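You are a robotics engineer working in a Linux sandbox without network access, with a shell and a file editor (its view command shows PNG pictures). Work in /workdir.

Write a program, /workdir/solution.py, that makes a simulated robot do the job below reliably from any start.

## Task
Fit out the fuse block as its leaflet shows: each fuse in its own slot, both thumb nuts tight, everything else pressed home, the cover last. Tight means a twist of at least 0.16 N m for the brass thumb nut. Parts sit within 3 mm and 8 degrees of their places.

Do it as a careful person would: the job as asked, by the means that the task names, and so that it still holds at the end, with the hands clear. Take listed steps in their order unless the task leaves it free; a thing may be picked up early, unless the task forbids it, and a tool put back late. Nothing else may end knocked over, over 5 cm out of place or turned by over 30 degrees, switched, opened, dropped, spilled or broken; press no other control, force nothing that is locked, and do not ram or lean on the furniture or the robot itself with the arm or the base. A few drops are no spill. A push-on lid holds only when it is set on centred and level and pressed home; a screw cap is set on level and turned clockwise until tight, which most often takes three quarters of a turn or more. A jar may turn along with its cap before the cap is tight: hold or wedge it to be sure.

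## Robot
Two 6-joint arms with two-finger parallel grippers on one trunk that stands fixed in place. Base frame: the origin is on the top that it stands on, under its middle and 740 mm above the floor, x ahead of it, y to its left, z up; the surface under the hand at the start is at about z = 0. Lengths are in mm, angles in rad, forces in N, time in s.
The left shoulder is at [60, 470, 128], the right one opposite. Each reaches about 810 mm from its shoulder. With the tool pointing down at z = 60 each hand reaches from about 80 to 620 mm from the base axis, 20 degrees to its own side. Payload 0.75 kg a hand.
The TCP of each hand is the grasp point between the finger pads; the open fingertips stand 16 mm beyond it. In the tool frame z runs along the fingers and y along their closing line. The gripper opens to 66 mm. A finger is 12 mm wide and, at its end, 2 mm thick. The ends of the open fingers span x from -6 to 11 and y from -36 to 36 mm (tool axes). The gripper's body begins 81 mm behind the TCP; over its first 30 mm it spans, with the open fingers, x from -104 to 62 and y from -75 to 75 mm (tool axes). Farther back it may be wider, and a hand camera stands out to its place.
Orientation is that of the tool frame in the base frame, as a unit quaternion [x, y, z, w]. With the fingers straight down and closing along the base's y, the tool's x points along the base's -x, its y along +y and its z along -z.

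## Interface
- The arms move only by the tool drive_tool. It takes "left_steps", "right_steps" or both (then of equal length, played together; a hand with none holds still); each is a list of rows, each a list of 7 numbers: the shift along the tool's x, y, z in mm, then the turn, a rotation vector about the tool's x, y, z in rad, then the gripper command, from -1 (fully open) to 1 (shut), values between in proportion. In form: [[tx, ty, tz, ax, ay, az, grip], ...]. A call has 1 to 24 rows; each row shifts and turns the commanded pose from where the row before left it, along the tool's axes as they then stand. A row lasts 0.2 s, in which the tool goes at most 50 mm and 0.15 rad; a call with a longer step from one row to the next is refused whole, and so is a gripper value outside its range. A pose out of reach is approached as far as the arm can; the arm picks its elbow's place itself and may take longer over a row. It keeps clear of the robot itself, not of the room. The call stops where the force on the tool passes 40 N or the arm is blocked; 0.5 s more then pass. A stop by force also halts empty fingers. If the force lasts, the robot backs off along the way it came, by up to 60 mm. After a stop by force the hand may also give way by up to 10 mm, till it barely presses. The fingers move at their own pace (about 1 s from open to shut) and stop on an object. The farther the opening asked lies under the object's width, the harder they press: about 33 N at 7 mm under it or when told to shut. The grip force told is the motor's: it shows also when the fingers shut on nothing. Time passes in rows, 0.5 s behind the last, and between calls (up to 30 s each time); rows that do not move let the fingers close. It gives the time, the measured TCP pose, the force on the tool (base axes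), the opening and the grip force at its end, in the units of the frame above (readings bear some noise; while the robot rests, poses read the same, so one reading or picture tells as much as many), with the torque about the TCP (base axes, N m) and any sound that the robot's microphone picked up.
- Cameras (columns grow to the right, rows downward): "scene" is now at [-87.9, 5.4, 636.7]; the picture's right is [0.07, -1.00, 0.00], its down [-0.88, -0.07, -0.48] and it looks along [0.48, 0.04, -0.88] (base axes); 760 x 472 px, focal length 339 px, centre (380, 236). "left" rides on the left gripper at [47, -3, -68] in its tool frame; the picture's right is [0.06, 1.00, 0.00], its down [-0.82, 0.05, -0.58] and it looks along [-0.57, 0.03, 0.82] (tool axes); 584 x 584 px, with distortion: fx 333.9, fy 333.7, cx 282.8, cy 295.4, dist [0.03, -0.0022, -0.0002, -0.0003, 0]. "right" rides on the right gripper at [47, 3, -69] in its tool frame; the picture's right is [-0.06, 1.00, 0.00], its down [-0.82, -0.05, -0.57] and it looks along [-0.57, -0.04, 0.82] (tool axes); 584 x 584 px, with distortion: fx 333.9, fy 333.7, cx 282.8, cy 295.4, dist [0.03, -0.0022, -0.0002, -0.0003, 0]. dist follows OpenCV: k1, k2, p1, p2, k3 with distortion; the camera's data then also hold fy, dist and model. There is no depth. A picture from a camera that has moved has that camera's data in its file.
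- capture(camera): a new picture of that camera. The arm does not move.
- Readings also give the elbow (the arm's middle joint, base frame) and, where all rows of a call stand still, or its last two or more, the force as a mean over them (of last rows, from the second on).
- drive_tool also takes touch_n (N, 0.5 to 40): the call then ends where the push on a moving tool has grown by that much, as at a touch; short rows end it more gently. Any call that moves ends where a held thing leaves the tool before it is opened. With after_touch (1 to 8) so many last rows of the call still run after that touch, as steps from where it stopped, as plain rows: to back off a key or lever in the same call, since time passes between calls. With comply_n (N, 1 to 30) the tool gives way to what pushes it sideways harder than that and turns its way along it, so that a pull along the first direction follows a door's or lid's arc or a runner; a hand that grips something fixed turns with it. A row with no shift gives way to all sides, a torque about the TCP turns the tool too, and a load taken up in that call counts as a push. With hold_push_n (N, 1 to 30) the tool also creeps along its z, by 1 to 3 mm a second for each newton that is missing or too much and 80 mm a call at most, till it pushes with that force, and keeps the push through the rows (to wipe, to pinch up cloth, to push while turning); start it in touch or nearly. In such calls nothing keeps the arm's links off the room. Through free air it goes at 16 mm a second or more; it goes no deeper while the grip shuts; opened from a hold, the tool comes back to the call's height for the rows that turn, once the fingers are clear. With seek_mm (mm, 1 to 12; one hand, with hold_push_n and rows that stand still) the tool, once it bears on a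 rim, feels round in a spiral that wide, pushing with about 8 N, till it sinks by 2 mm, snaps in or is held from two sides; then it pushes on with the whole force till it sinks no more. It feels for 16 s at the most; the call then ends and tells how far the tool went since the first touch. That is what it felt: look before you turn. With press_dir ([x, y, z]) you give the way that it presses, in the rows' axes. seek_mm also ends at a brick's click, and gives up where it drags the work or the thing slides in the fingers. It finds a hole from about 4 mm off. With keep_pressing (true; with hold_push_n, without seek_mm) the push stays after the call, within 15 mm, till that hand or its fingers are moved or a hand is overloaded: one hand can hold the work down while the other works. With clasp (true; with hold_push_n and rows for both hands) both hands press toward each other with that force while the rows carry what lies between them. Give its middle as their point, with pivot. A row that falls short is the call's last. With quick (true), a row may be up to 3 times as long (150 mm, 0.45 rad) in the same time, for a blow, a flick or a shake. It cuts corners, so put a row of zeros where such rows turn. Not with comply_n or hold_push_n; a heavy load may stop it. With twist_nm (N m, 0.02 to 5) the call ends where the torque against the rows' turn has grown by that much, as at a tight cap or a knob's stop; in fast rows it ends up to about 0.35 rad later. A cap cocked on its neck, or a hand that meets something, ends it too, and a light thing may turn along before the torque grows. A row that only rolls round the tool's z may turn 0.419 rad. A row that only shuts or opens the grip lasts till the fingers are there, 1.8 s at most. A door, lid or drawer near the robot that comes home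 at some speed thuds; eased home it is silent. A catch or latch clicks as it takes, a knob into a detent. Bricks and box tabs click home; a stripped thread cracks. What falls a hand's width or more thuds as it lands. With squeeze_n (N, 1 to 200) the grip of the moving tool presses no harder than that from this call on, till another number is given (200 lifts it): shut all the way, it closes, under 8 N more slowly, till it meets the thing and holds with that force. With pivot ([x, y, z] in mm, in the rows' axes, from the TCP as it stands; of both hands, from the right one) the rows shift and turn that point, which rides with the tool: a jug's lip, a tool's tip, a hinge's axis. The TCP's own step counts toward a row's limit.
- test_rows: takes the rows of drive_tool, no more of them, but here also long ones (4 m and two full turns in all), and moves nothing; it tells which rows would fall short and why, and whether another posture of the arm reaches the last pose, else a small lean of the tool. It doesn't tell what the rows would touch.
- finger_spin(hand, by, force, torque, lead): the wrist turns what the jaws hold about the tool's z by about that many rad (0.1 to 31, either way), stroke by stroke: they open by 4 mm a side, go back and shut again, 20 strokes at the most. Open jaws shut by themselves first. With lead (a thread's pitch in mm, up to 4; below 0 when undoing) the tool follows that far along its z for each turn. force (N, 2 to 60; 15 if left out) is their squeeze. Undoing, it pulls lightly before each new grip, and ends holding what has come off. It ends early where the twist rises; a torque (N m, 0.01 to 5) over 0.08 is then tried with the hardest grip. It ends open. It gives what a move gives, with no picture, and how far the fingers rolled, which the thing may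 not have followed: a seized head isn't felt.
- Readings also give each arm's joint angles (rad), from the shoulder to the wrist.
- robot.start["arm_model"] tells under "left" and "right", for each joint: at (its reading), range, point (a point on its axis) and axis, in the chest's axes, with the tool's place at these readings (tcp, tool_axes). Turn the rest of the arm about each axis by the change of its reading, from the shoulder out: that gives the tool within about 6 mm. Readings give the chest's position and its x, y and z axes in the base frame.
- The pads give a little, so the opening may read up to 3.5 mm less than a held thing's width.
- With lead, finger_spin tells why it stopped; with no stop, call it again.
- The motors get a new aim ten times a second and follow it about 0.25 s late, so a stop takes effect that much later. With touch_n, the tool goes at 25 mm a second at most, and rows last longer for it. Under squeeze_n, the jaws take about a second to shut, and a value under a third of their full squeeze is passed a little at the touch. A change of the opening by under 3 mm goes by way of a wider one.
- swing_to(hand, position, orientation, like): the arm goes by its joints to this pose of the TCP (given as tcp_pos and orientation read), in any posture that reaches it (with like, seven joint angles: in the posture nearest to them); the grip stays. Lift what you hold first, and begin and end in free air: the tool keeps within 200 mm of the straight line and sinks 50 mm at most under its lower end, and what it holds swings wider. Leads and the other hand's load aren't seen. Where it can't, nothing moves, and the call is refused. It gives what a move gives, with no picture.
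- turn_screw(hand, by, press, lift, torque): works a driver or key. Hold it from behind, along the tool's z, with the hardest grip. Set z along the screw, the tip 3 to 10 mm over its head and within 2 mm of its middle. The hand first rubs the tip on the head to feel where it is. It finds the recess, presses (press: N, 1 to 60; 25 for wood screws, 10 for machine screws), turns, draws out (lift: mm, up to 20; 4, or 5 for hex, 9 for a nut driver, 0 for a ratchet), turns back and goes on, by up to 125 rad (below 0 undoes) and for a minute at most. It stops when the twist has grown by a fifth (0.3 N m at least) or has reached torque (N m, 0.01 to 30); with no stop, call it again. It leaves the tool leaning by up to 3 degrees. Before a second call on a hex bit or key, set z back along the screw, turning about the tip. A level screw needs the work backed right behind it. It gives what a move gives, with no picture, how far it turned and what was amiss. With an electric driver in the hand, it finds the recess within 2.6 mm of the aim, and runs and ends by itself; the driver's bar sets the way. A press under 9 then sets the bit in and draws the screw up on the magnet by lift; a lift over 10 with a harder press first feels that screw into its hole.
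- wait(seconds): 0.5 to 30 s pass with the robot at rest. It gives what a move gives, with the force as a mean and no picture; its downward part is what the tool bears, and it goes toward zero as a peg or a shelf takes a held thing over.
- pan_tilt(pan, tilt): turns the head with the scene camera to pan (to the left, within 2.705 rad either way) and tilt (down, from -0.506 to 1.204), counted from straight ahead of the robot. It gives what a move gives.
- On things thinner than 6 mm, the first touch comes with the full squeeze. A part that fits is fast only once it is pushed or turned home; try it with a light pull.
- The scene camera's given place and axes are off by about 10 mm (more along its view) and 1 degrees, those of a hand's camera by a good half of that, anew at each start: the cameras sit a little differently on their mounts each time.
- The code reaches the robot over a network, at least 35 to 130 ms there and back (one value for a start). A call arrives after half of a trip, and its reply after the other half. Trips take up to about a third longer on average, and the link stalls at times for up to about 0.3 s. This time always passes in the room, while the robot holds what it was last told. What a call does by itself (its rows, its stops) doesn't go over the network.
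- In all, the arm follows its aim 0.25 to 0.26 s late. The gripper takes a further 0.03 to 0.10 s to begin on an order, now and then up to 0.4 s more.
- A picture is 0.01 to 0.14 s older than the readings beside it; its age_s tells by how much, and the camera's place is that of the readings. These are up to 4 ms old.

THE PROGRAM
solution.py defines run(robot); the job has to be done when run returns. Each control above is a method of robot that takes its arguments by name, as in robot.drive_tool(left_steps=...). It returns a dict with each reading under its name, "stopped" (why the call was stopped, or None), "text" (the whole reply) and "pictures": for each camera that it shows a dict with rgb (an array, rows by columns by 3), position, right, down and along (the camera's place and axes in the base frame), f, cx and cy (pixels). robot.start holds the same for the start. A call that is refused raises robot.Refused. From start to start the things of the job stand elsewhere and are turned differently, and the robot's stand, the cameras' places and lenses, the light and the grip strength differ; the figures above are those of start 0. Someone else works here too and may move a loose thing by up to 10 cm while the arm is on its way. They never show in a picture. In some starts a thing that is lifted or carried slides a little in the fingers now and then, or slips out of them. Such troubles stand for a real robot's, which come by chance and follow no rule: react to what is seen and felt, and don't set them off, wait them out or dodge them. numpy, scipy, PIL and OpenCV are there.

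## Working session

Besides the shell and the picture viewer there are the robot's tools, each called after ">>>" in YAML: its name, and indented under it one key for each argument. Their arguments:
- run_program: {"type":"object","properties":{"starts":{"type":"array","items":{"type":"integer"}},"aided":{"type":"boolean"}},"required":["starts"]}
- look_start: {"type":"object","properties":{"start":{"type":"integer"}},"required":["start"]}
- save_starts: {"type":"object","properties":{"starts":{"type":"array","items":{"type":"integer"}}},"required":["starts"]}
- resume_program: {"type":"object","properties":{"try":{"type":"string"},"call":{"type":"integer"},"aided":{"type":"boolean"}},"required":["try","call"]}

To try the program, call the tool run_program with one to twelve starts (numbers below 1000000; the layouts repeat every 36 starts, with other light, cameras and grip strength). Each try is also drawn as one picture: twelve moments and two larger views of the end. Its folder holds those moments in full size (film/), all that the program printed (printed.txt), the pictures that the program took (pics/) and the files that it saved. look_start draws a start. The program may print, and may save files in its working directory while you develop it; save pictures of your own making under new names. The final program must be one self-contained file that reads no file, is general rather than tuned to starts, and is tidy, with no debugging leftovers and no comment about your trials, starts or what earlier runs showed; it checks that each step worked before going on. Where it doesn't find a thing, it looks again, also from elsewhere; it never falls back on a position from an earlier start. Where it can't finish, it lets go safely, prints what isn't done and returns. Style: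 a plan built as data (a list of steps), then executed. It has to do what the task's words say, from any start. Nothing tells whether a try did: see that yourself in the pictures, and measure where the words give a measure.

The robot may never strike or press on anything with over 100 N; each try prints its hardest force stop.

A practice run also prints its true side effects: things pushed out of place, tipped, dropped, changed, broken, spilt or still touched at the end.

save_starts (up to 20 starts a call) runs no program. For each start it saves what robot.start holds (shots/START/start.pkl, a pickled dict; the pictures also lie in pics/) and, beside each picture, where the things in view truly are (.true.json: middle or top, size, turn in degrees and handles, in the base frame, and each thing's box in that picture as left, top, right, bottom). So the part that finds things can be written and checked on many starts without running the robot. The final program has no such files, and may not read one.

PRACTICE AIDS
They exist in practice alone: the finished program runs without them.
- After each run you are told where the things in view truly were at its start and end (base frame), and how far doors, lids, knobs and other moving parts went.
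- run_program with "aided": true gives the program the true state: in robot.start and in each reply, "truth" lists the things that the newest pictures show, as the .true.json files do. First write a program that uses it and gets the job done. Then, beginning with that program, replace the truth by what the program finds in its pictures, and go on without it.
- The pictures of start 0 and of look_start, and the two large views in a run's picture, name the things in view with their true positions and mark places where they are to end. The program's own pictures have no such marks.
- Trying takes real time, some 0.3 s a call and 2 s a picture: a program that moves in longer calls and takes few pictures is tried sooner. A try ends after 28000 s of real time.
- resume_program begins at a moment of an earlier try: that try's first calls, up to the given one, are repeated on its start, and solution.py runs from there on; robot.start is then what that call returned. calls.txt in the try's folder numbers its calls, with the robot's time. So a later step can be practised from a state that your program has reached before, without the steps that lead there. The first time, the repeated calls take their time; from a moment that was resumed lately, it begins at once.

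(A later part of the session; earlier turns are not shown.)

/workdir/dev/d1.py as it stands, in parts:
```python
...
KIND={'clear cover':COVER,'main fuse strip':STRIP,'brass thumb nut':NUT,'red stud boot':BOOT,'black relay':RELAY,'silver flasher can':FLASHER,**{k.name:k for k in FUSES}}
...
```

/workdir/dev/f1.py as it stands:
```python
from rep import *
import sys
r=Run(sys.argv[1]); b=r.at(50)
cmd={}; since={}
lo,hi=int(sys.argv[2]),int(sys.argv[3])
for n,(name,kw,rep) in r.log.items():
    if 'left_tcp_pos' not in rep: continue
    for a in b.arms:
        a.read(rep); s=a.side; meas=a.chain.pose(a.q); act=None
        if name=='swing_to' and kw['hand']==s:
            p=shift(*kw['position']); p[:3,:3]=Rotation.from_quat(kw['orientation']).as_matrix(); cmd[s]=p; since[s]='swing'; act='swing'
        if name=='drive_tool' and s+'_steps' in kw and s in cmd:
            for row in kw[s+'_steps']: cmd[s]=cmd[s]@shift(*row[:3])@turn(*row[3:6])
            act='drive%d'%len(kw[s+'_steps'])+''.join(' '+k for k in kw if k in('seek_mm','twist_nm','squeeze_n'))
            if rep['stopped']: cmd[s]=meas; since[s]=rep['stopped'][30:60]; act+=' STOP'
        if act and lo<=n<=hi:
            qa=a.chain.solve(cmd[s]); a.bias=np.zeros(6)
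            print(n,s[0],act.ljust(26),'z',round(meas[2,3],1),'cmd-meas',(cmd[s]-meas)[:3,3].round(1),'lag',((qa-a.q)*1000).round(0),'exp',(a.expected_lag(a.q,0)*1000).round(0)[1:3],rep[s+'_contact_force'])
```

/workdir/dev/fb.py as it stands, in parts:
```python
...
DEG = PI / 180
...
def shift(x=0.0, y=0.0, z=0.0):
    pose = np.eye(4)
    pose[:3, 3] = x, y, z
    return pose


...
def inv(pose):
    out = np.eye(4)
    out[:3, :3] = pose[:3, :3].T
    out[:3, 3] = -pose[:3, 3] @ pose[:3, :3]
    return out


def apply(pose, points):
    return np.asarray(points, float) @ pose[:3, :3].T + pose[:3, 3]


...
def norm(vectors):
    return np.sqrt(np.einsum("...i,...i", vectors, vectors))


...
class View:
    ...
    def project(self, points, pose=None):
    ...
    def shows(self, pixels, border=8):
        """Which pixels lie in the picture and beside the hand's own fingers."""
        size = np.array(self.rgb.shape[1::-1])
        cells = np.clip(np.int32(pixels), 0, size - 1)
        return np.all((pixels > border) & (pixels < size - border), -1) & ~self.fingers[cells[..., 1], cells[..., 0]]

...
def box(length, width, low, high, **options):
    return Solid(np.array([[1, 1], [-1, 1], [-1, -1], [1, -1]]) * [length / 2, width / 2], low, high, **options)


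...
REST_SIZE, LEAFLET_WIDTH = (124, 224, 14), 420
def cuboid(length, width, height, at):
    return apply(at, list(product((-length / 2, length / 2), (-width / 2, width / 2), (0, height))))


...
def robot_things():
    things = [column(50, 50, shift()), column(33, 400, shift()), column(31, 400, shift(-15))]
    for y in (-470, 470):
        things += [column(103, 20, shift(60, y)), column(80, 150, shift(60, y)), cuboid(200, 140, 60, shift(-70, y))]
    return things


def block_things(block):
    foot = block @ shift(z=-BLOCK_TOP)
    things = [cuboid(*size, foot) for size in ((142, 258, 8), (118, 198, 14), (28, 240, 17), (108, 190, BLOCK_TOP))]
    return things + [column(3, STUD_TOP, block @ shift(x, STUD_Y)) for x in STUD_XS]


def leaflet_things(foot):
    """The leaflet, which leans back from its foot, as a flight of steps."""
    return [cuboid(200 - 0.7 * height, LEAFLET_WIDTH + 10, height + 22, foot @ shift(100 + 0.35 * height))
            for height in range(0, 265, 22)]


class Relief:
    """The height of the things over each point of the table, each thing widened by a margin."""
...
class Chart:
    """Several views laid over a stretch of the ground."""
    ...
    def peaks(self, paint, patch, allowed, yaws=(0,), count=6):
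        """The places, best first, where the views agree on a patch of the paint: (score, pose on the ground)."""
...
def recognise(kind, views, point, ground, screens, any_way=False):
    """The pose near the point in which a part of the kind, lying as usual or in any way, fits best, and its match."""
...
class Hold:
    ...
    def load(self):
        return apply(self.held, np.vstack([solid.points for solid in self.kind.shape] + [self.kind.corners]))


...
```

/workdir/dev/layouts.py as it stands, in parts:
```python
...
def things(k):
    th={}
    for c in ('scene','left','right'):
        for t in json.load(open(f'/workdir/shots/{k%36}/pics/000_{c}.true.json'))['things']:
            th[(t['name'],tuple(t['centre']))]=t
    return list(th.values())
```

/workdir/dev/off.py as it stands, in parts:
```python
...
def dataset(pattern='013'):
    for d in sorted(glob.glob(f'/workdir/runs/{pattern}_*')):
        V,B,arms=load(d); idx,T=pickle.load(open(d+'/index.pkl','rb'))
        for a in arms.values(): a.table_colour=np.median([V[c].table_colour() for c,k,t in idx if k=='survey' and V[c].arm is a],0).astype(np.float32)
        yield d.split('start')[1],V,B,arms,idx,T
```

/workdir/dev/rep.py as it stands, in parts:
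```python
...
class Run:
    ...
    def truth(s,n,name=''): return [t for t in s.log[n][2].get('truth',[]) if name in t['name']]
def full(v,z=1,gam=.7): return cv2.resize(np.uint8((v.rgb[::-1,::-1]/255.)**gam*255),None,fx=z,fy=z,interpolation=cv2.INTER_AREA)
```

```bash
cd /workdir; for s in 0 2 3; do grep "stroke" runs/026_start$s/out.txt | grep -B1 "stroke 200" | cut -c1-110; echo; done; awk '$1>=893 && $1<=1000' runs/026_start2/out.txt | cut -c1-200 | grep -v "level\|free "
```

```text
 242  459.5 stroke 20 35.581 [-0.59 -1.09  2.38] 22.8 -0.09 True 
 250  477.4 stroke 200 12.608 [-0.51 -0.65 -0.28] 22.2 0.05 True 
 254  483.9 stroke 200 8.548 [-0.37 -0.42 -0.29] 21.8 -0.07 True 
--
 478  863.6 stroke 20 77.731 [ 0.92 -0.2   1.  ] 22.4 -0.23 True 
 486  878.3 stroke 200 4.847 [ 1.07 -0.21  1.23] 22.2 -0.02 True 
 490  882.4 stroke 200 1.038 [ 1.31 -0.01  1.41] 21.9 -0.14 True 

 118  249.1 stroke 20 88.52 [ 0.38 -1.81  2.93] 22.0 -0.01 True 
 126  267.1 stroke 200 34.114 [ 0.72 -0.55 -1.01] 22.0 0.04 False 
--
 241  440.6 stroke 20 36.999 [-0.6  -1.02  1.75] 22.4 -0.21 True 
 249  457.1 stroke 200 15.694 [-0.65 -0.65  1.59] 22.0 0.05 True 
 253  464.6 stroke 200 17.46 [-0.01 -0.67  1.66] 21.6 0.07 True 
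 257  471.8 stroke 200 18.539 [-0.13 -0.79  1.5 ] 21.9 0.02 True 
 261  475.8 stroke 200 1.84 [ 0.89 -0.39  1.48] 22.2 -0.21 True 
--
 353  633.7 stroke 20 87.381 [ 1.07 -1.33  0.32] 22.6 -0.06 True 
 361  651.1 stroke 200 34.026 [-0.64 -1.89 -1.07] 21.9 0.08 False 
--
 474  819.8 stroke 20 83.84 [ 0.95 -0.46  0.86] 22.4 -0.19 True 
 482  834.1 stroke 200 1.538 [ 1.1  -0.23  1.83] 21.5 -0.19 True 
 486  838.4 stroke 200 1.993 [ 1.34 -0.23  1.77] 21.8 -0.13 True 

 140  274.3 stroke 20 88.385 [ 1.   -0.75  2.92] 22.4 -0.03 True 
 151  296.2 stroke 200 33.996 [ 0.24 -1.71  0.04] 22.0 0.06 False 
--
 259  464.0 stroke 20 29.244 [ 0.29 -0.65  2.65] 22.3 -0.06 True 
 265  475.8 stroke 200 5.528 [-0.18 -0.28  2.45] 22.1 -0.19 True 
 269  481.5 stroke 200 6.192 [ 0.44 -0.26  2.74] 21.7 -0.12 True 
--
 471  805.2 stroke 20 25.194 [-0.65 -0.53 -0.33] 22.5 -0.06 True 
 483  826.0 stroke 200 6.924 [-0.03 -0.31 -0.01] 22.3 -0.1 True 
 487  830.6 stroke 200 4.138 [ 0.11 -0.18 -0.  ] 21.9 0.01 True 

 895 1610.7 look at relay [116. 640.   0.] 0.44602442
 899 1617.6 look at relay [ 376. -470.    0.] 0.44216144
 904 1627.7 look at relay [ 344. -372.    0.] 0.483394
 908 1637.1 look at relay [-128.   70.    0.] 0.43714717
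 911 1648.1 fell short left [ -95.09   11.62 -121.79    0.01   -0.     -0.24] [1.98 0.34 1.53 0.03 1.3  0.03]
 912 1648.1 REFUSED swing_to it found no way there; nothing moved
 914 1649.2 fell short left [ -94.98   11.81 -121.77    0.     -0.01   -1.98] [ 1.98  0.34  1.53  0.03  1.3  -1.72]
 915 1649.9 STOP stopped (left hand): the arm was blocked (hand on the robot's body); the commanded pose is now the measured one
 916 1649.9 look at relay [ 376. -642.    0.] 0.42893964
 918 1654.3 fell short left [590.48  63.42 -69.53   0.01  -0.01  -0.22] [ 0.15 -0.26  1.68  0.03  1.76  0.21]
 923 1664.7 look at relay [204. -20.   0.] 0.42812607
 928 1675.3 look at relay [326.  66.   8.] 0.42682078
 933 1689.3 look at relay [368.  90.   0.] 0.62808734
 937 1699.7 plan relay 11 0.705
 937 1699.7 pick left [369.51  91.22  33.98] z [ 0.  0. -1.] x [-0.25 -0.97 -0.  ] 42 0.155 [0.86 0.57 1.39 0.03 1.21 2.23]
 941 1712.3 hover left [0.21 1.62 0.  ] -0.583 0.645
 943 1716.3 down [ 0.09  0.48 -0.1 ]
 945 1718.5 shut [ 0.72 -0.95 -1.05] 27.0 33.1
 949 1727.0 in hand -0.635 0.346
 949 1727.0    truth black relay [2.46 4.45 2.12] 1 0.0
 949 1727.0 block here [-0.2  -0.1  -0.71] [ 0.47  0.68 -0.22]
 949 1727.0 insert left [-0. -0. -1.] 0.553 [ 1.07  0.81  0.74  0.04  1.62 -0.46]
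 951 1730.2    over [ 0.64 -0.1  14.97] [-0.01 -0.22  0.16] [-0.8, 1.8, -1.2] 27.0 
 952 1731.7    9 [-1.01  0.2  12.82] [0.1  0.19 0.14] [0.5, -2.3, 0.0] 27.0 
 953 1747.5    seek [-0.77  1.52 -1.99] [ 1.49  0.8  -0.72] [0.3, 1.5, -2.0] 27.0 snap
 956 1751.0 ===== flasher at (22, -21) cpu 132 real 1864 MB 293
 956 1751.0 look at flasher [146. 314.   0.] 0.8189419
 960 1757.7 plan flasher 7 5.374
 960 1757.7 pick left [148.82 310.38  36.87] z [-0.16  0.2  -0.97] x [-0.61  0.75  0.26] 43 1.104 [ 0.99 -0.15  2.47  0.07  1.12  0.14]
 963 1764.7 hover left [1.14 1.42 0.  ] 0.0 0.371
 967 1771.6 down [ 0.62 -2.5   0.75]
 969 1773.5 shut [1.51 0.9  0.14] 27.5 32.5
 970 1775.1 put left [160. -50.   0.] 0.717
 971 1779.3 fell short left [ -4.2    4.76 -21.51   0.05   0.02  -0.  ] [1.27 0.54 1.38 0.25 1.08 2.28]
 978 1786.7 plan flasher 14 0.553
 978 1786.7 pick right [157.14 -51.62  38.  ] z [-0. -0. -1.] x [ 0.95  0.32 -0.  ] 43 0.119 [ 1.32  0.38  1.69  0.08  1.04 -2.11]
 983 1799.0 hover right [ 0.19 -1.6   0.  ] 0.0 0.476
 987 1805.3 down [-1.55 -5.88 -4.37]
 987 1805.3 SETBACK the fingers do not get down beside the flasher
 988 1806.8 look at flasher [160.17 -50.59   0.  ] 1
 993 1816.8 plan flasher 22 29.416
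 993 1816.8 pick right [167.26 -50.52  18.79] z [ 0.39  0.61 -0.69] x [0.14 0.7  0.7 ] 43 14.659 [ 1.45  0.24  2.3  -1.93  0.34 -1.01]
 997 1830.9 hover right [-1.34 -0.18  0.  ] 0.0 0.394
```

```bash
cd /workdir; awk '$1>=585' runs/026_start0/out.txt | cut -c1-200 | head -40;  awk '$1>=859 && $1<=945' runs/026_start3/out.txt | grep "look at\|level\|free"| cut -c1-200
```

```text
 585 1052.6 ===== blue fuse at (-24, -16) cpu 44 real 1109 MB 271
 585 1052.6 look at blue fuse [202. 142.   0.] 0.7739561
 589 1059.5 level blue fuse [214.74 136.83   7.48] 0.368
 589 1059.5 free [215.4  140.4    7.49] [-0.7  -0.71  0.  ] 0.619
 589 1059.5 plan blue fuse 3 21.129
 589 1059.5 pick left [203.16 147.16  22.7 ] z [-0.   -0.49 -0.87] x [-1.    0.01  0.  ] 26 6.415 [0.99 0.04 2.39 0.87 0.34 0.3 ]
 592 1066.7 hover left [-0.76  0.13  0.  ] -3.29 0.523
 596 1073.2 down [ 1.66 -4.15  3.82]
 597 1074.6 SETBACK the fingers do not get down beside the blue fuse
 598 1076.2 look at blue fuse [201.4 140.5   0. ] 1
 602 1084.8 level blue fuse [215.21 144.11   3.65] 0.407
 602 1084.8 free [216.   143.82   6.44] [0.6  0.8  0.05] 0.59
 602 1084.8 plan blue fuse 8 19.523
 602 1084.8 pick left [197.93 149.02  23.57] z [-0.05 -0.38 -0.93] x [ 1.   -0.01 -0.05] 33 4.329 [ 1.02  0.06  2.31  0.53  0.47 -2.47]
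 606 1096.1 hover left [-1.55  0.43  0.  ] 0.4 0.467
 610 1102.7 down [ 1.51 -1.68  1.05]
 612 1104.7 shut [-1.06 -4.32  3.76] 0.4 25.8
 612 1104.7 SETBACK the fingers stand 0.4 mm apart on the blue fuse
 614 1107.5 look at blue fuse [202.02 143.92   0.  ] 1
 618 1115.0 level blue fuse [213.58 183.37   4.32] 0.562
 618 1115.0 free [212.87 181.6    9.88] [-0.19  0.93 -0.33] 0.636
 618 1115.0 plan blue fuse 0 inf
 618 1115.0 plan blue fuse 0 inf
 618 1115.0 SETBACK no hand gets at the blue fuse
 619 1119.1 look at blue fuse [199.6  182.73   0.  ] 1
 623 1126.4 level blue fuse [214.04 182.3    2.72] 0.595
 623 1126.4 free [213.74 182.53   6.6 ] [-0.01  0.96 -0.28] 0.645
 623 1126.4 plan blue fuse 0 inf
 623 1126.4 plan blue fuse 0 inf
 623 1126.4 SETBACK no hand gets at the blue fuse
 624 1130.5 look at blue fuse [200.05 182.73   0.  ] 1
 628 1138.1 level blue fuse [213.92 182.65   2.31] 0.604
 628 1138.1 plan blue fuse 0 inf
 628 1138.1 plan blue fuse 0 inf
 628 1138.1 SETBACK no hand gets at the blue fuse
 629 1140.4 look at blue fuse [199.92 182.71   0.  ] 1
 633 1147.9 level blue fuse [213.82 182.42   2.15] 0.589
 633 1147.9 free [213.43 182.71   0.05] [0.05 0.99 0.15] 0.672
 633 1147.9 plan blue fuse 0 inf
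 633 1147.9 plan blue fuse 0 inf
 859 1467.0 look at relay [112.92 186.57   0.  ] 0.717045
 863 1473.6 level relay [117.77 179.56   5.22] 0.219
 863 1473.6 free [121.12 156.53  29.79] [ 0.61  0.78 -0.14] 0.277
 863 1473.6 look at relay [-60. 596.   0.] 0.7031055
 868 1488.3 look at relay [356. 144.   0.] 0.60771406
 873 1501.2 level relay [355.01 145.7    0.62] 0.51
 873 1501.2 free [356.15 144.73   0.81] [ 0.04 -0.04  1.  ] 0.574
 893 1548.5 look at relay [266. 156.   0.] 0.63581586
 897 1556.3 level relay [256.34 166.73   8.06] 0.244
 897 1556.3 free [255.18 171.75   9.55] [ 0.2  -0.25  0.95] 0.318
 897 1556.3 look at relay [112.92 180.57   0.  ] 0.6314865
 901 1568.0 level relay [114.74 178.6    1.01] 0.255
 901 1568.0 free [117.84 157.25  23.87] [ 0.8   0.6  -0.04] 0.263
 901 1568.0 look at relay [ 12. -94.   0.] 0.5447887
 907 1587.6 level relay [ 20.51 -65.07   1.79] 0.121
 907 1587.6 free [ 37.76 -51.27  22.2 ] [ 0.88  0.46 -0.11] 0.174
 907 1587.6 look at relay [58.92 24.57  0.  ] 0.52172506
 914 1613.0 level relay [37.2  30.45 50.54] 0.175
 914 1613.0 free [36.01 28.32 51.38] [-0.23  0.13  0.97] 0.196
 914 1613.0 look at relay [12.92 46.57  0.  ] 0.50463307
 920 1635.8 level relay [ 2.77 46.6  51.68] 0.267
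 920 1635.8 free [-1.91 47.59 53.79] [-0.2  -0.02  0.98] 0.269
 920 1635.8 look at relay [106.92 134.57   0.  ] 0.64180344
 925 1651.8 level relay [122.18 115.4    9.64] 0.127
 925 1651.8 free [129.69 124.26  43.7 ] [ 0.59  0.8  -0.07] 0.266
 925 1651.8 look at relay [404. 174.   0.] 0.48786864
 929 1663.2 look at relay [ -58. -596.    0.] 0.48264366
 934 1676.9 level relay [ -43.67 -584.29   -1.74] 0.147
 934 1676.9 free [ -31.35 -601.01    5.77] [0.48 0.41 0.78] 0.188
 934 1676.9 look at relay [274. -56.   0.] 0.48233524
 939 1693.3 level relay [244.84 -61.41   9.96] 0.301
 939 1693.3 free [240.97 -64.76  10.95] [-0.18  0.12  0.98] 0.356
 939 1693.3 look at relay [382. 428.   0.] 0.4611931
 944 1706.9 level relay [378.2  431.64   1.66] 0.541
 944 1706.9 free [378.11 430.57   1.51] [ 0.01 -0.03  1.  ] 0.559
```

```bash
cd /workdir/dev; cat layouts.py; cat > f2.py <<'E'
from e3 import *
P=pickle.load(open('places.pkl','rb'))
allp=[]
for k in range(36):
    B,F=P[k]; ts=things(k); rest=[t for t in ts if t['name']=='fuse rest']; lf=[t for t in ts if t['name']=='leaflet']
    for t in ts:
        if t['name'] not in KIND or t['name']=='clear cover': continue
        c=np.array(t['centre'],float); allp.append((t['name'],c,k))
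        pb=apply(inv(B),c); pf=apply(inv(F),c)
        db=np.hypot(max(abs(pb[0])-71,0),max(abs(pb[1])-129,0))
        dr=np.hypot(max(abs(c[0]-rest[0]['centre'][0])-62,0),max(abs(c[1]-rest[0]['centre'][1])-112,0)) if rest else 999
        dl=np.hypot(max(-pf[0],0),max(abs(pf[1])-210,0))
        odd='fuse' in t['name'] and 'strip' not in t['name'] and (abs(c[2]-3)>0.6 or t['tilt']!=90)
        if odd or min(db,dr)<18 or dl<30: print(k,t['name'],c,'tilt',t['tilt'],'yaw',t['yaw'],'blk',pb[:2].round(),'db %.0f dr %.0f dl %.0f'%(db,dr,dl),'ODD'*odd)
im=np.full((800,1400,3),255,np.uint8)
for n,c,k in allp:
    col=(0,0,0) if 'relay' in n else (128,128,128) if 'flash' in n else (255,0,0) if 'boot' in n else (200,150,0) if 'nut' in n else (160,0,200) if 'strip' in n else (0,150,255)
    cv2.circle(im,(int(700-c[1]),int(650-c[0])),4,col,-1)
cv2.circle(im,(700,650),50,(0,0,0),1)
for y in(-470,470): cv2.circle(im,(700-y,590),103,(0,0,0),1)
cv2.imwrite('/workdir/view/a.png',im[...,::-1])
a=np.array([c for n,c,k in allp]); print(a.min(0),a.max(0), np.sort(np.hypot(a[:,0],a[:,1]))[:10], np.sort(np.hypot(a[:,0]-60,abs(a[:,1])-470))[[0,1,2,3,-4,-3,-2,-1]])
E
python3 f2.py
```

```text
import json, numpy as np
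def things(k):
    th={}
    for c in ('scene','left','right'):
        for t in json.load(open(f'/workdir/shots/{k%36}/pics/000_{c}.true.json'))['things']:
            th[(t['name'],tuple(t['centre']))]=t
    return list(th.values())Traceback (most recent call last):
  File "/workdir/dev/f2.py", line 14, in <module>
    if odd or min(db,dr)<18 or dl<30: print(k,t['name'],c,'tilt',t['tilt'],'yaw',t['yaw'],'blk',pb[:2].round(),'db %.0f dr %.0f dl %.0f'%(db,dr,dl),'ODD'*odd)
                                                                                                                                                    ~~~~~^~~~
TypeError: can't multiply sequence by non-int of type 'numpy.bool'
```

View /workdir/view/a.png

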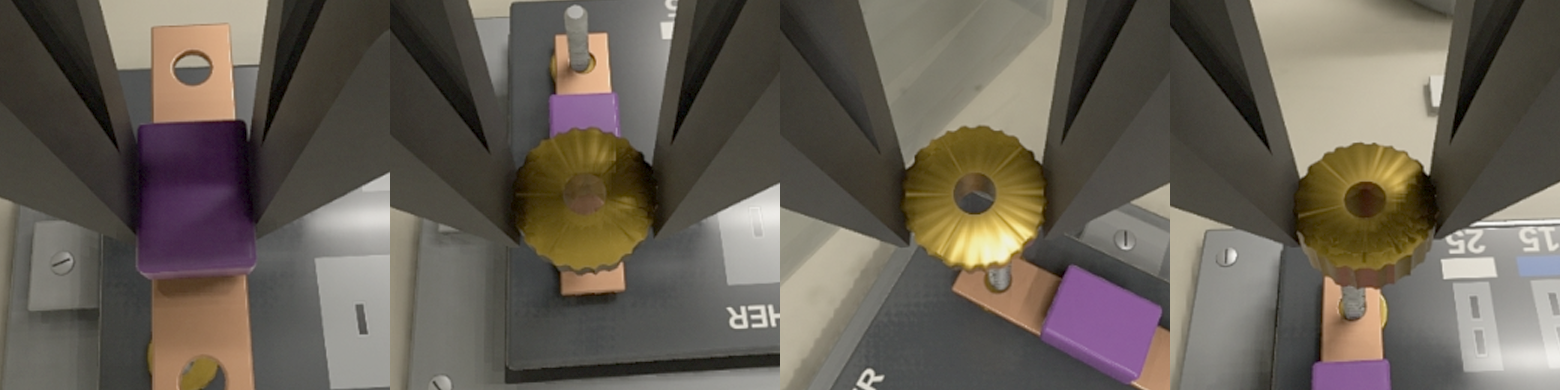

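```bash
cd /workdir/dev; sed -i "s/'ODD'\*odd/'ODD'*int(odd)/" f2.py; python3 f2.py
```

```text
0 blue fuse [213. 140.   8.] tilt 90 yaw -90.0 blk [-32. 136.] db 7 dr 53 dl 273 ODD
0 silver flasher can [334.  73.  22.] tilt 0 yaw 156.0 blk [89. 69.] db 18 dr 120 dl 152 
1 red fuse [318. 101.   3.] tilt 90 yaw 153.0 blk [ 24. 147.] db 18 dr 42 dl 189 
2 black relay [369.  94.  18.] tilt 0 yaw 165.0 blk [ 74. 140.] db 11 dr 49 dl 117 
4 blue fuse [476.  79.   3.] tilt 90 yaw 83.0 blk [182.  24.] db 111 dr 189 dl 28 
5 green fuse [ 254. -162.   11.] tilt 90 yaw 78.0 blk [ -41. -118.] db 0 dr 305 dl 262 ODD
7 orange fuse [207.  21.  11.] tilt 90 yaw -92.0 blk [-38. 117.] db 0 dr 72 dl 277 ODD
7 yellow fuse [339.  11.  10.] tilt 180 yaw -174.0 blk [ 94. 107.] db 23 dr 82 dl 145 ODD
7 white fuse [456. 202.   3.] tilt 90 yaw 171.0 blk [211. 298.] db 219 dr 124 dl 29 
7 black relay [253.  50.  18.] tilt 0 yaw -54.0 blk [  8. 146.] db 17 dr 43 dl 231 
9 black relay [379.  -4.  18.] tilt 0 yaw 155.0 blk [86. 43.] db 15 dr 147 dl 141 
11 silver flasher can [ 328. -126.   22.] tilt 0 yaw 37.0 blk [ 84. -32.] db 13 dr 219 dl 134 
12 red fuse [484. 254.   3.] tilt 90 yaw 178.0 blk [190. 197.] db 137 dr 102 dl 10 
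12 black relay [209. 174.  18.] tilt 0 yaw 39.0 blk [-85. 117.] db 14 dr 85 dl 285 
12 black relay [381. 114.  18.] tilt 0 yaw 98.0 blk [87. 57.] db 16 dr 129 dl 113 
13 white fuse [233. -73.  18.] tilt 0 yaw -168.0 blk [-61. -29.] db 0 dr 217 dl 298 ODD
13 black relay [377.  44.  18.] tilt 0 yaw 45.0 blk [83. 88.] db 12 dr 99 dl 148 
13 silver flasher can [294.  96.  22.] tilt 0 yaw 59.0 blk [ -0. 140.] db 11 dr 47 dl 229 
14 yellow fuse [207. 138.  10.] tilt 180 yaw -14.0 blk [-89.  82.] db 18 dr 117 dl 301 ODD
16 white fuse [ 164. -192.    7.] tilt 89 yaw -1.0 blk [-80. -97.] db 9 dr 288 dl 326 ODD
17 blue fuse [323. -64.   6.] tilt 113 yaw -169.0 blk [79. 31.] db 8 dr 157 dl 162 ODD
19 brass thumb nut [210.  10.   7.] tilt 0 yaw 164.0 blk [-84.   3.] db 13 dr 189 dl 299 
21 red fuse [209. 239.   8.] tilt 63 yaw -90.0 blk [-36. 133.] db 4 dr 999 dl 263 ODD
21 green fuse [165. 194.   7.] tilt 71 yaw 0.0 blk [-80.  88.] db 9 dr 999 dl 306 ODD
22 orange fuse [420. 317.   3.] tilt 90 yaw 146.0 blk [125. 262.] db 144 dr 38 dl 11 
22 black relay [333. 196.  18.] tilt 0 yaw -128.0 blk [ 38. 141.] db 12 dr 47 dl 142 
22 black relay [421. 523.  18.] tilt 0 yaw -123.0 blk [126. 468.] db 343 dr 68 dl 0 
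24 red fuse [168.  -9.   7.] tilt 115 yaw -3.0 blk [-77.  86.] db 6 dr 110 dl 290 ODD
25 black relay [208.   6.  18.] tilt 0 yaw -82.0 blk [-87.  51.] db 16 dr 146 dl 302 
27 green fuse [361.  11.  18.] tilt 0 yaw 57.0 blk [67.  6.] db 0 dr 182 dl 174 ODD
30 white fuse [234. -23.  18.] tilt 15 yaw 178.0 blk [-60.  23.] db 0 dr 168 dl 278 ODD
30 red stud boot [ 302. -190.    7.] tilt 0 yaw -151.0 blk [   8. -144.] db 15 dr 333 dl 210 
31 yellow fuse [212.  22.   3.] tilt 90 yaw 105.0 blk [-82.  67.] db 11 dr 129 dl 311 
31 white fuse [265.  75.  11.] tilt 90 yaw -149.0 blk [-29. 120.] db 0 dr 68 dl 257 ODD
32 main fuse strip [ 385. -222.    7.] tilt 0 yaw 154.0 blk [  89. -127.] db 18 dr 315 dl 139 
34 yellow fuse [170.  91.   9.] tilt 90 yaw 0.0 blk [-75.  86.] db 4 dr 109 dl 248 ODD
[   3. -513.    3.] [597. 559.  22.] [ 83.63  88.96  96.32  98.98 103.81 106.17 107.49 109.84 110.44 114.04] [119.82 123.23 124.65 128.38 607.47 609.49 616.85 620.6 ]
```

View /workdir/view/a.png

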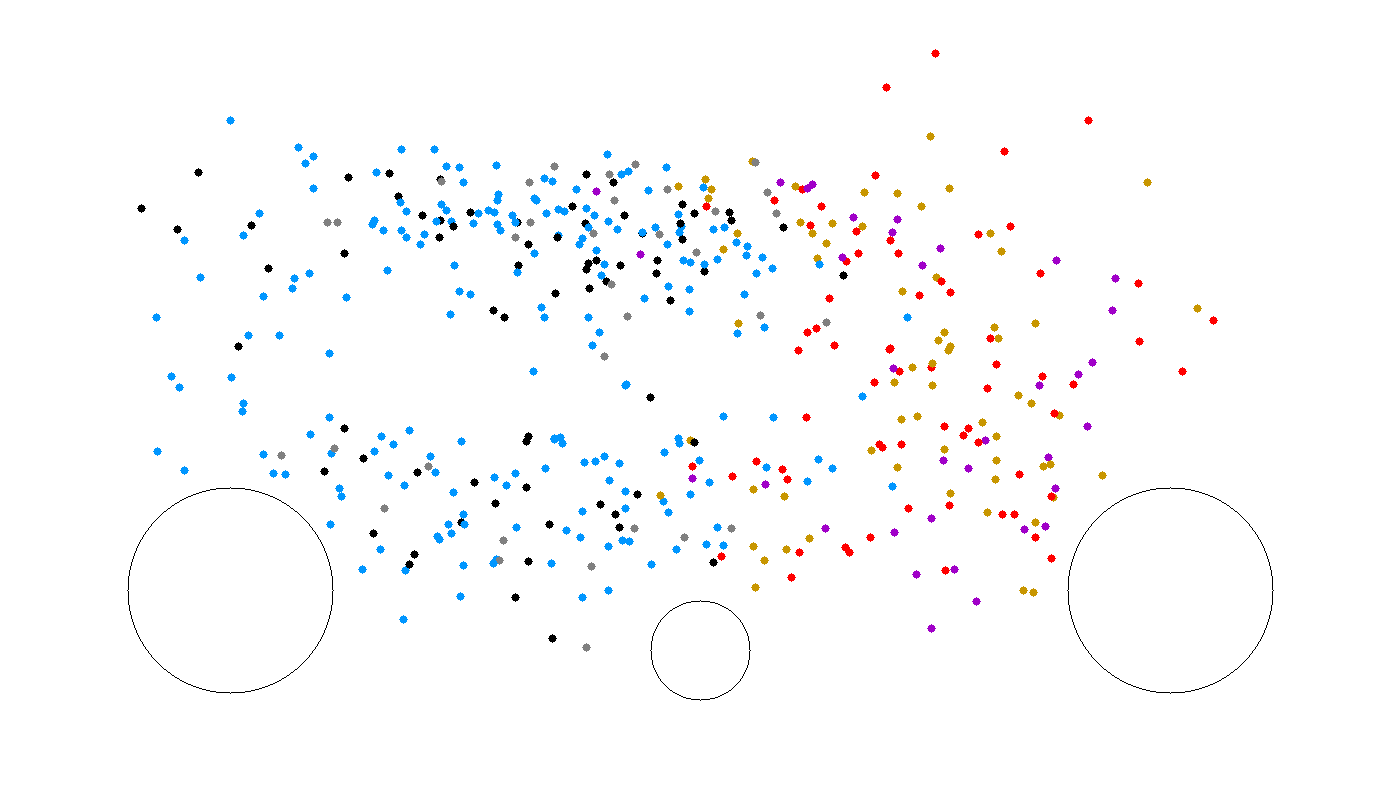

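```bash
cd /workdir/dev; python3 f1.py 026_start2 969 990 | cut -c1-170; python3 - <<'E'
from rep import *
r=Run('026_start2')
for n in range(969,993):
    print(n,r.log[n][0],[(t['centre'],t['tilt']) for t in r.truth(n,'flasher')], r.log[n][2].get('right_tcp_pos'))
E
cat d1.py | head -60
```

```text
969 l drive1                     z 38.6 cmd-meas [-2.4  2.5 -0.3] lag [ 6.  9. -2. -3. 17. 14.] exp [-11. -10.] [-0.4, 0.7, 1.6]
970 l drive5                     z 74.6 cmd-meas [ 1.3 -2.5  4.6] lag [  6.   2. -20.  -5.  21.  14.] exp [-11. -10.] [-0.5, 0.3, -1.2]
971 l drive18                    z 78.5 cmd-meas [-3.   0.4 -5.9] lag [ 3. 13. -2.  5.  6.  3.] exp [-23. -10.] [0.2, 0.7, 1.6]
972 l swing                      z 66.1 cmd-meas [-1.5 -2.5  6.5] lag [ 3. -9. -5.  4. -0.  3.] exp [-23. -10.] [-0.1, 0.1, -0.2]
973 l drive5                     z 39.7 cmd-meas [-1.2 -1.9  6. ] lag [  3. -10.  -3.   2.   1.  -4.] exp [-23. -10.] [-0.3, -0.3, 0.5]
974 l drive4                     z 36.0 cmd-meas [ 2.9 -1.1  3.9] lag [-6. -8.  2.  4. -7. -3.] exp [-23. -10.] [0.3, -0.3, 3.3]
975 l drive2                     z 36.0 cmd-meas [ 1.8 -4.9 15.5] lag [ -1. -23. -11.   0.   0.   1.] exp [-23. -10.] [-0.1, -0.8, 0.6]
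976 l drive1                     z 36.1 cmd-meas [ 1.7 -4.9 15.4] lag [ -0. -23. -11.  -0.   1.   2.] exp [-23. -10.] [-0.4, -1.3, -0.6]
977 l drive5                     z 76.9 cmd-meas [ 3.6 -7.5 24.8] lag [ -1. -28. -33.  -4.   9.  12.] exp [-23. -10.] [-0.6, -1.1, -1.6]
979 r drive1                     z 283.2 cmd-meas [2.7 2.9 6.4] lag [  9.   5. -26.   0.   6.  18.] exp [-13. -10.] [-0.5, 1.0, 0.6]
980 l drive15                    z 281.6 cmd-meas [-5.7 -0.6  4.9] lag [  4. -24.   5.   2.   5.   1.] exp [-13. -10.] [1.0, -0.5, 0.9]
981 r drive24                    z 88.4 cmd-meas [5.6 9.3 7.7] lag [ -6.   9. -41.  -3.   9.  -3.] exp [-20. -10.] [0.3, -2.2, 0.4]
982 r drive2                     z 88.2 cmd-meas [5.7 8.9 7.9] lag [ -7.   9. -40.  -1.  11.  -4.] exp [-20. -10.] [0.7, -1.4, -0.2]
984 r drive6                     z 71.1 cmd-meas [9.5 6.4 5.6] lag [-17.   9. -34.  -2.  11.  -9.] exp [-20. -10.] [0.6, -0.4, 1.1]
985 r drive3                     z 70.3 cmd-meas [11.8  7.2  6.6] lag [-21.  14. -46.  -3.  22. -11.] exp [-20. -10.] [-0.2, -0.5, 0.3]
986 r drive3                     z 67.0 cmd-meas [11.5 10.   9.1] lag [-18.  15. -56.  -5.  24.  -5.] exp [-20. -10.] [-1.1, -2.4, 0.0]
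987 r drive8                     z 36.0 cmd-meas [9.2 4.8 4.5] lag [-16.   9. -31.  -5.  16.   2.] exp [-20. -10.] [0.2, 1.1, 0.0]
988 r drive5                     z 73.7 cmd-meas [ 8.2  9.3 18.1] lag [-13. -16. -40.  -1.  12.  -2.] exp [-20. -10.] [0.3, -0.3, -0.8]
989 r drive24                    z 110.8 cmd-meas [ 9.8  4.8 13.9] lag [-17.  -9. -29.  -3.   8.   6.] exp [-20. -10.] [-0.4, 2.3, 0.4]
990 r drive1                     z 110.7 cmd-meas [ 9.8  4.9 14. ] lag [-17.  -9. -30.  -3.   8.   6.] exp [-20. -10.] [-0.6, 1.9, -0.5]
969 drive_tool [([142.0, 316.0, 22.0], 1)] [329.8, -411.6, 282.9]
970 drive_tool [([143.0, 315.0, 58.0], 1)] [329.8, -411.6, 282.9]
971 drive_tool [([167.0, -55.0, 66.0], 3)] [329.8, -411.6, 283.0]
972 swing_to [([166.0, -51.0, 53.0], 1)] [329.8, -411.6, 283.0]
973 drive_tool [([162.0, -50.0, 26.0], 0)] [329.8, -411.6, 283.0]
974 drive_tool [([163.0, -49.0, 22.0], 0)] [329.7, -411.6, 283.0]
975 drive_tool [([163.0, -49.0, 22.0], 0)] [329.7, -411.6, 283.0]
976 drive_tool [([164.0, -49.0, 22.0], 0)] [329.7, -411.6, 283.0]
977 drive_tool [([164.0, -49.0, 22.0], 0)] [329.7, -411.6, 283.0]
978 capture [([164.0, -49.0, 22.0], 0)] None
979 drive_tool [([164.0, -49.0, 22.0], 0)] [330.5, -412.0, 283.2]
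980 drive_tool [([164.0, -49.0, 22.0], 0)] [330.4, -411.9, 283.0]
981 drive_tool [([164.0, -49.0, 22.0], 0)] [148.1, -48.8, 88.4]
982 drive_tool [([164.0, -49.0, 22.0], 0)] [148.0, -48.4, 88.2]
983 capture [([164.0, -49.0, 22.0], 0)] None
984 drive_tool [([164.0, -49.0, 22.0], 0)] [146.6, -47.7, 71.1]
985 drive_tool [([164.0, -49.0, 22.0], 0)] [146.6, -48.2, 70.3]
986 drive_tool [([164.0, -49.0, 22.0], 0)] [149.6, -51.3, 67.0]
987 drive_tool [([174.0, -44.0, 15.0], 91)] [152.2, -50.7, 36.0]
988 drive_tool [([174.0, -44.0, 15.0], 91)] [149.9, -54.9, 73.7]
989 drive_tool [([174.0, -44.0, 15.0], 91)] [158.4, -6.1, 110.8]
990 drive_tool [([174.0, -44.0, 15.0], 91)] [158.4, -6.2, 110.7]
991 capture [([174.0, -44.0, 15.0], 91)] None
992 drive_tool [([174.0, -44.0, 15.0], 91)] [156.6, -9.1, 113.0]
from off import *
import time, sys
KIND={'clear cover':COVER,'main fuse strip':STRIP,'brass thumb nut':NUT,'red stud boot':BOOT,'black relay':RELAY,'silver flasher can':FLASHER,**{k.name:k for k in FUSES}}
if __name__=='__main__':
 for s,V,B,arms,idx,T in dataset():
    t0=time.time()
    vs=[V[c] for c,k,t in idx if k=='survey']
    tr={}
    for t in T: tr.setdefault(t['name'],[]).append(np.array(t['centre']))
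    def rep(name,c,n=1):
        o=name.split()[0 if name.endswith('fuse') else -1][:6]+':'
        ts=tr.get(name,[]); k=0
        for sc,p in c:
            d=min([norm(p[:2,3]-t[:2]) for t in ts],default=999)
            o+=f' {sc:.2f}'+('*' if d<16 else '')
            k+=d<16
            if k>=len(ts) and d>=16: break
        return o+(' MISS' if k<len(ts) else '')
    B=shift(z=-2)@B
    th=robot_things()+block_things(B)
    ch=Chart(vs,Relief(th),(-60,-640),(700,640)); X=ch.points
    lf=ch.peaks('paper',(12,LEAFLET_WIDTH,6),(X[...,0]>B[0,3]+90)&(X[...,0]<600),np.arange(-6,7,1.5)*DEG,2)
    rs=ch.peaks('wood',REST_SIZE,1,count=1)[0]
    print(s,'leaflet',np.round([l[0] for l in lf],2),lf[0][1][:2,3]-tr['leaflet'][0][:2],round(heading(lf[0][1])/DEG),'rest',round(rs[0],2),rs[1][:2,3]-tr['fuse rest'][0][:2])
    th+=leaflet_things(lf[0][1]@shift(-10))+[cuboid(*REST_SIZE,rs[1])]
    ch=Chart(vs,Relief(th),(-60,-640),(700,640))
    ok=(ch.points[...,2]<15)&(np.minimum(*[norm(ch.points[...,:2]-[60,y]) for y in (-470,470)])<700)
    print('  ',' | '.join(rep(n,ch.peaks(k.paint,k.patch,ok,np.arange(12)*PI/12 if k is COVER else (0,))) for n,k in KIND.items()),round(time.time()-t0))
```

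```bash
cd /workdir/dev; cat off.py | sed -n 1,80p; cat > f3.py <<'E'
from d1 import *
for s,V,B,arms,idx,T in dataset():
    vs=[V[c] for c,k,t in idx if k=='survey']
    tr={}
    for t in T: tr.setdefault(t['name'],[]).append(np.array(t['centre']))
    B=shift(z=-2)@B
    th=robot_things()+block_things(B)
    ch=Chart(vs,Relief(th),(-60,-640),(700,640)); X=ch.points
    lf=ch.peaks('paper',(12,LEAFLET_WIDTH,6),(X[...,0]>B[0,3]+90)&(X[...,0]<600),np.arange(-6,7,1.5)*DEG,2)
    rs=ch.peaks('wood',REST_SIZE,1,count=1)[0]
    th+=leaflet_things(lf[0][1]@shift(-10))+[cuboid(*REST_SIZE,rs[1])]
    g=Relief(th); ch=Chart(vs,g,(-60,-640),(700,640))
    ok=(ch.points[...,2]<15)&(np.minimum(*[norm(ch.points[...,:2]-[60,y]) for y in (-470,470)])<670)&(Relief(robot_things(),15)(ch.points)==0)
    scr=[box(108,190,8-40,0,at=B)]
    for n in ('black relay','silver flasher can'):
        k=KIND[n]; o=[]; t0=time.time()
        for sc,p in ch.peaks(k.paint,k.patch,ok,count=10):
            near=sorted(vs,key=lambda v:norm(v.pose[:3,3]-p[:3,3])+1000*(not v.shows(v.project(p[:3,3]+[0,0,20]),25)))[:3]
            pose,m=recognise(k,near,p[:3,3],g,scr)
            d=min([norm(p[:2,3]-t[:2]) for t in tr.get(n,[])],default=999)
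            d2=min([norm(p[:2,3]-t[:2]) for nn in ('black relay','silver flasher can') for t in tr.get(nn,[])],default=999)
            o.append(f"{sc:.2f}/{m:.2f}"+('*' if d<18 else '+' if d2<18 else ' '))
        print(s,n[:8],len(tr.get(n,[])),*o,round(time.time()-t0))
E
python3 f3.py
```

```text
import lib, pickle, glob
from fb import *
class _R: pass
def last(k=-1): return sorted(glob.glob('/workdir/runs/*'))[k]
def load(d):
    log=lib.read_log(d)
    r=_R(); r.start=log[0][3]
    arms={h:Arm(r,h) for h in ('left','right')}
    c=pickle.load(open(d+'/cal.pkl','rb'))
    for h,a in arms.items(): a.offsets,a.mount,a.given_mount=c['arms'][h]
    V={}
    for n,cam,p,rr in lib.load_pics(d):
        if n==0 or cam=='scene': continue
        for a in arms.values(): a.read(rr)
        a=arms[cam]; V[n]=View(p,a,a.q); V[n].truth=rr.get('truth'); V[n].tools={h:b.pose() for h,b in arms.items()}
    for h,a in arms.items():
        a.table_colour=c.get('table',{}).get(h)
    return V,c['block'],arms
def wbox(x,y,z0,z1,cx=0,cy=0):
    c=np.array([[cx+a*x/2,cy+b*y/2,z] for z in (z0,z1) for a,b in ((1,1),(1,-1),(-1,-1),(-1,1))])
    return [c[[0,1,2,3,0]],c[[4,5,6,7,4]]]+[c[[i,i+4]] for i in range(4)]
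def ring(r,z,cx=0,cy=0):
    t=np.linspace(0,2*PI,40); return [np.c_[cx+r*np.cos(t),cy+r*np.sin(t),z+0*t]]
def print_lines():
    return sum([wbox(l,w,0,0,x,y)[:1] for x,y,l,w,_ in block_print()],[])
def crop(v, centre, half, zoom, items=(), cam=None, gam=.6):
    """upright crop about a 3D point with wireframes: items = (pose, lines, colour)"""
    c=v.project(np.array(centre,float),cam); n=int(2*half*zoom)
    M=np.array([[-zoom,0,n/2+zoom*c[0]],[0,-zoom,n/2+zoom*c[1]]])
    im=cv2.warpAffine(v.rgb,M,(n,n),flags=cv2.INTER_CUBIC); im=np.uint8((im/255.)**gam*255)
    for pose,lines,col in items:
        for l in lines:
            p=v.project(apply(pose,l),cam)@M[:,:2].T+M[:,2]
            cv2.polylines(im,[np.int32(p*8)],False,col,1,cv2.LINE_AA,3)
    return im
def grid(im, u0, v0, res, step=10):
    im=im.copy()
    for k in range(-400,400,step):
        j=int((k-u0)/res); i=int((v0-k)/res)
        if 0<=j<im.shape[1]: im[::4,j]=(255,0,0); cv2.putText(im,str(k),(j+1,10),0,.35,(255,255,0))
        if 0<=i<im.shape[0]: im[i,::4]=(255,0,0); cv2.putText(im,str(k),(0,i-1),0,.35,(255,255,0))
    return im
def plane(v, cam, o, eu, ev, u0, u1, v0, v1, res, step=10, gam=.6):
    us=np.arange(u0,u1,res); vs=np.arange(v1,v0,-res)
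    X=np.array(o)+us[None,:,None]*np.array(eu)+vs[:,None,None]*np.array(ev)
    im=cv2.remap(v.rgb,*np.moveaxis(v.project(X,cam).astype(np.float32),-1,0),cv2.INTER_CUBIC)
    return grid(np.uint8((im/255.)**gam*255),u0,v1,res,step)
RED=(255,0,0); GRN=(0,255,0)
def show(v, solids, pose, half=60, zoom=4, gam=.7, text='', centre=None, screens=()):
    c3=apply(pose,np.mean([s.corners.mean(0) for s in solids],0)) if centre is None else centre
    im=crop(v,c3,half,zoom,gam=gam); c=v.project(c3); n=im.shape[0]
    for s,wh,pix,ac,rim,w in visible_edges(v,solids,pose[None],screens):
        for p,r in zip(n/2+zoom*(c-pix[w>0]),rim[w>0]): cv2.circle(im,tuple(np.int32(p*8)),8,(0,255,0) if r else (0,255,255),-1,cv2.LINE_AA,3)
    cv2.putText(im,text,(2,12),0,.42,(255,255,0)); return im
def tile(ims,cols,name='a'):
    h=max(i.shape[0] for i in ims); w=max(i.shape[1] for i in ims)
    out=np.zeros((h*((len(ims)+cols-1)//cols),w*cols,3),np.uint8)
    for k,i in enumerate(ims): out[k//cols*h:k//cols*h+i.shape[0],k%cols*w:k%cols*w+i.shape[1]]=i
    lib.save(name,out)
def dataset(pattern='013'):
    for d in sorted(glob.glob(f'/workdir/runs/{pattern}_*')):
        V,B,arms=load(d); idx,T=pickle.load(open(d+'/index.pkl','rb'))
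        for a in arms.values(): a.table_colour=np.median([V[c].table_colour() for c,k,t in idx if k=='survey' and V[c].arm is a],0).astype(np.float32)
        yield d.split('start')[1],V,B,arms,idx,T
0 black re 2 0.64/0.28  0.61/0.53* 0.60/0.53* 0.49/0.33+ 0.47/0.32  0.44/0.21  0.43/0.21  0.43/0.24  0.39/0.35  0.39/0.32  6
0 silver f 1 0.77/0.50* 0.49/0.43+ 0.48/0.50+ 0.38/0.41  0.37/0.31  0.35/0.37  0.33/0.30  0.32/0.36  0.31/0.20  0.29/0.20  2
13 black re 2 0.60/0.58* 0.57/0.10  0.49/0.19  0.43/0.18  0.41/0.31  0.40/0.50* 0.40/0.16  0.40/0.22  0.34/0.21  0.34/0.18  6
13 silver f 1 0.63/0.57* 0.54/0.47+ 0.48/0.22  0.44/0.25  0.42/0.15  0.41/0.28  0.41/0.27  0.40/0.16  0.37/0.32  0.36/0.17  2
14 black re 2 0.67/0.25+ 0.57/0.60* 0.55/0.10  0.50/0.59* 0.41/0.21  0.40/0.25  0.40/0.26  0.36/0.24  0.34/0.20  0.33/0.19  6
14 silver f 1 0.84/0.45* 0.41/0.27  0.41/0.16  0.34/0.21  0.33/0.25  0.31/0.16  0.31/0.20  0.30/0.22  0.27/0.27  0.27/0.32  2
17 black re 2 0.81/0.33+ 0.68/0.28  0.63/0.60* 0.45/0.48* 0.43/0.18  0.41/0.09  0.40/0.28  0.40/0.25  0.36/0.19  0.36/0.26  6
17 silver f 1 0.79/0.45* 0.48/0.46  0.43/0.12  0.42/0.17  0.41/0.21  0.40/0.19  0.37/0.22  0.37/0.04  0.34/0.37  0.32/0.02  2
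18 black re 2 0.79/0.32+ 0.61/0.70* 0.59/0.62* 0.56/0.16  0.48/0.19  0.37/0.25  0.33/0.19  0.32/0.38  0.31/0.19  0.31/0.31  6
18 silver f 1 0.87/0.51* 0.49/0.21  0.42/0.43+ 0.37/0.38  0.32/0.16  0.31/0.17  0.26/0.19  0.26/0.16  0.26/0.54+ 0.25/0.07  2
21 black re 2 0.70/0.26  0.58/0.61* 0.57/0.13  0.54/0.30+ 0.51/0.57* 0.40/0.22  0.39/0.21  0.38/0.16  0.36/0.22  0.35/0.21  6
21 silver f 1 0.80/0.44* 0.43/0.33  0.39/0.12  0.35/0.52+ 0.34/0.15  0.33/0.24  0.33/0.15  0.33/0.20  0.32/0.23  0.31/0.16  2
24 black re 2 0.66/0.29  0.65/0.50* 0.63/0.28+ 0.58/0.51* 0.55/0.12  0.48/0.19  0.46/0.09  0.40/0.32  0.39/0.21  0.37/0.25  6
24 silver f 1 0.71/0.50* 0.69/0.53+ 0.59/0.45+ 0.48/0.14  0.46/0.40  0.42/0.03  0.42/0.15  0.41/0.28  0.39/0.25  0.37/0.15  2
30 black re 2 0.63/0.64* 0.59/0.26+ 0.55/0.51* 0.47/0.40  0.44/0.10  0.42/0.19  0.41/0.44  0.41/0.13  0.40/0.22  0.38/0.33  6
30 silver f 1 0.57/0.44* 0.55/0.26  0.50/0.25  0.46/0.27  0.45/0.33  0.44/0.29  0.43/0.14  0.43/0.30  0.42/0.15  0.40/0.23  2
34 black re 2 0.56/0.75* 0.55/0.62* 0.53/0.30  0.42/0.09  0.42/0.22  0.41/0.28  0.40/0.23  0.37/0.26  0.36/0.30  0.35/0.21  6
34 silver f 1 0.64/0.51* 0.46/0.21  0.38/0.29  0.37/0.32  0.37/0.15  0.35/0.36  0.35/0.12  0.35/0.27  0.34/0.28  0.33/0.31  2
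7 black re 2 0.72/0.31+ 0.63/0.62* 0.52/0.24  0.48/0.20  0.44/0.10  0.40/0.17  0.40/0.57* 0.38/0.18  0.38/0.29  0.38/0.30  6
7 silver f 1 0.85/0.50* 0.48/0.13  0.45/0.14  0.45/0.14  0.40/0.31  0.38/0.38  0.35/0.12  0.35/0.03  0.35/0.15  0.34/0.02  2
```

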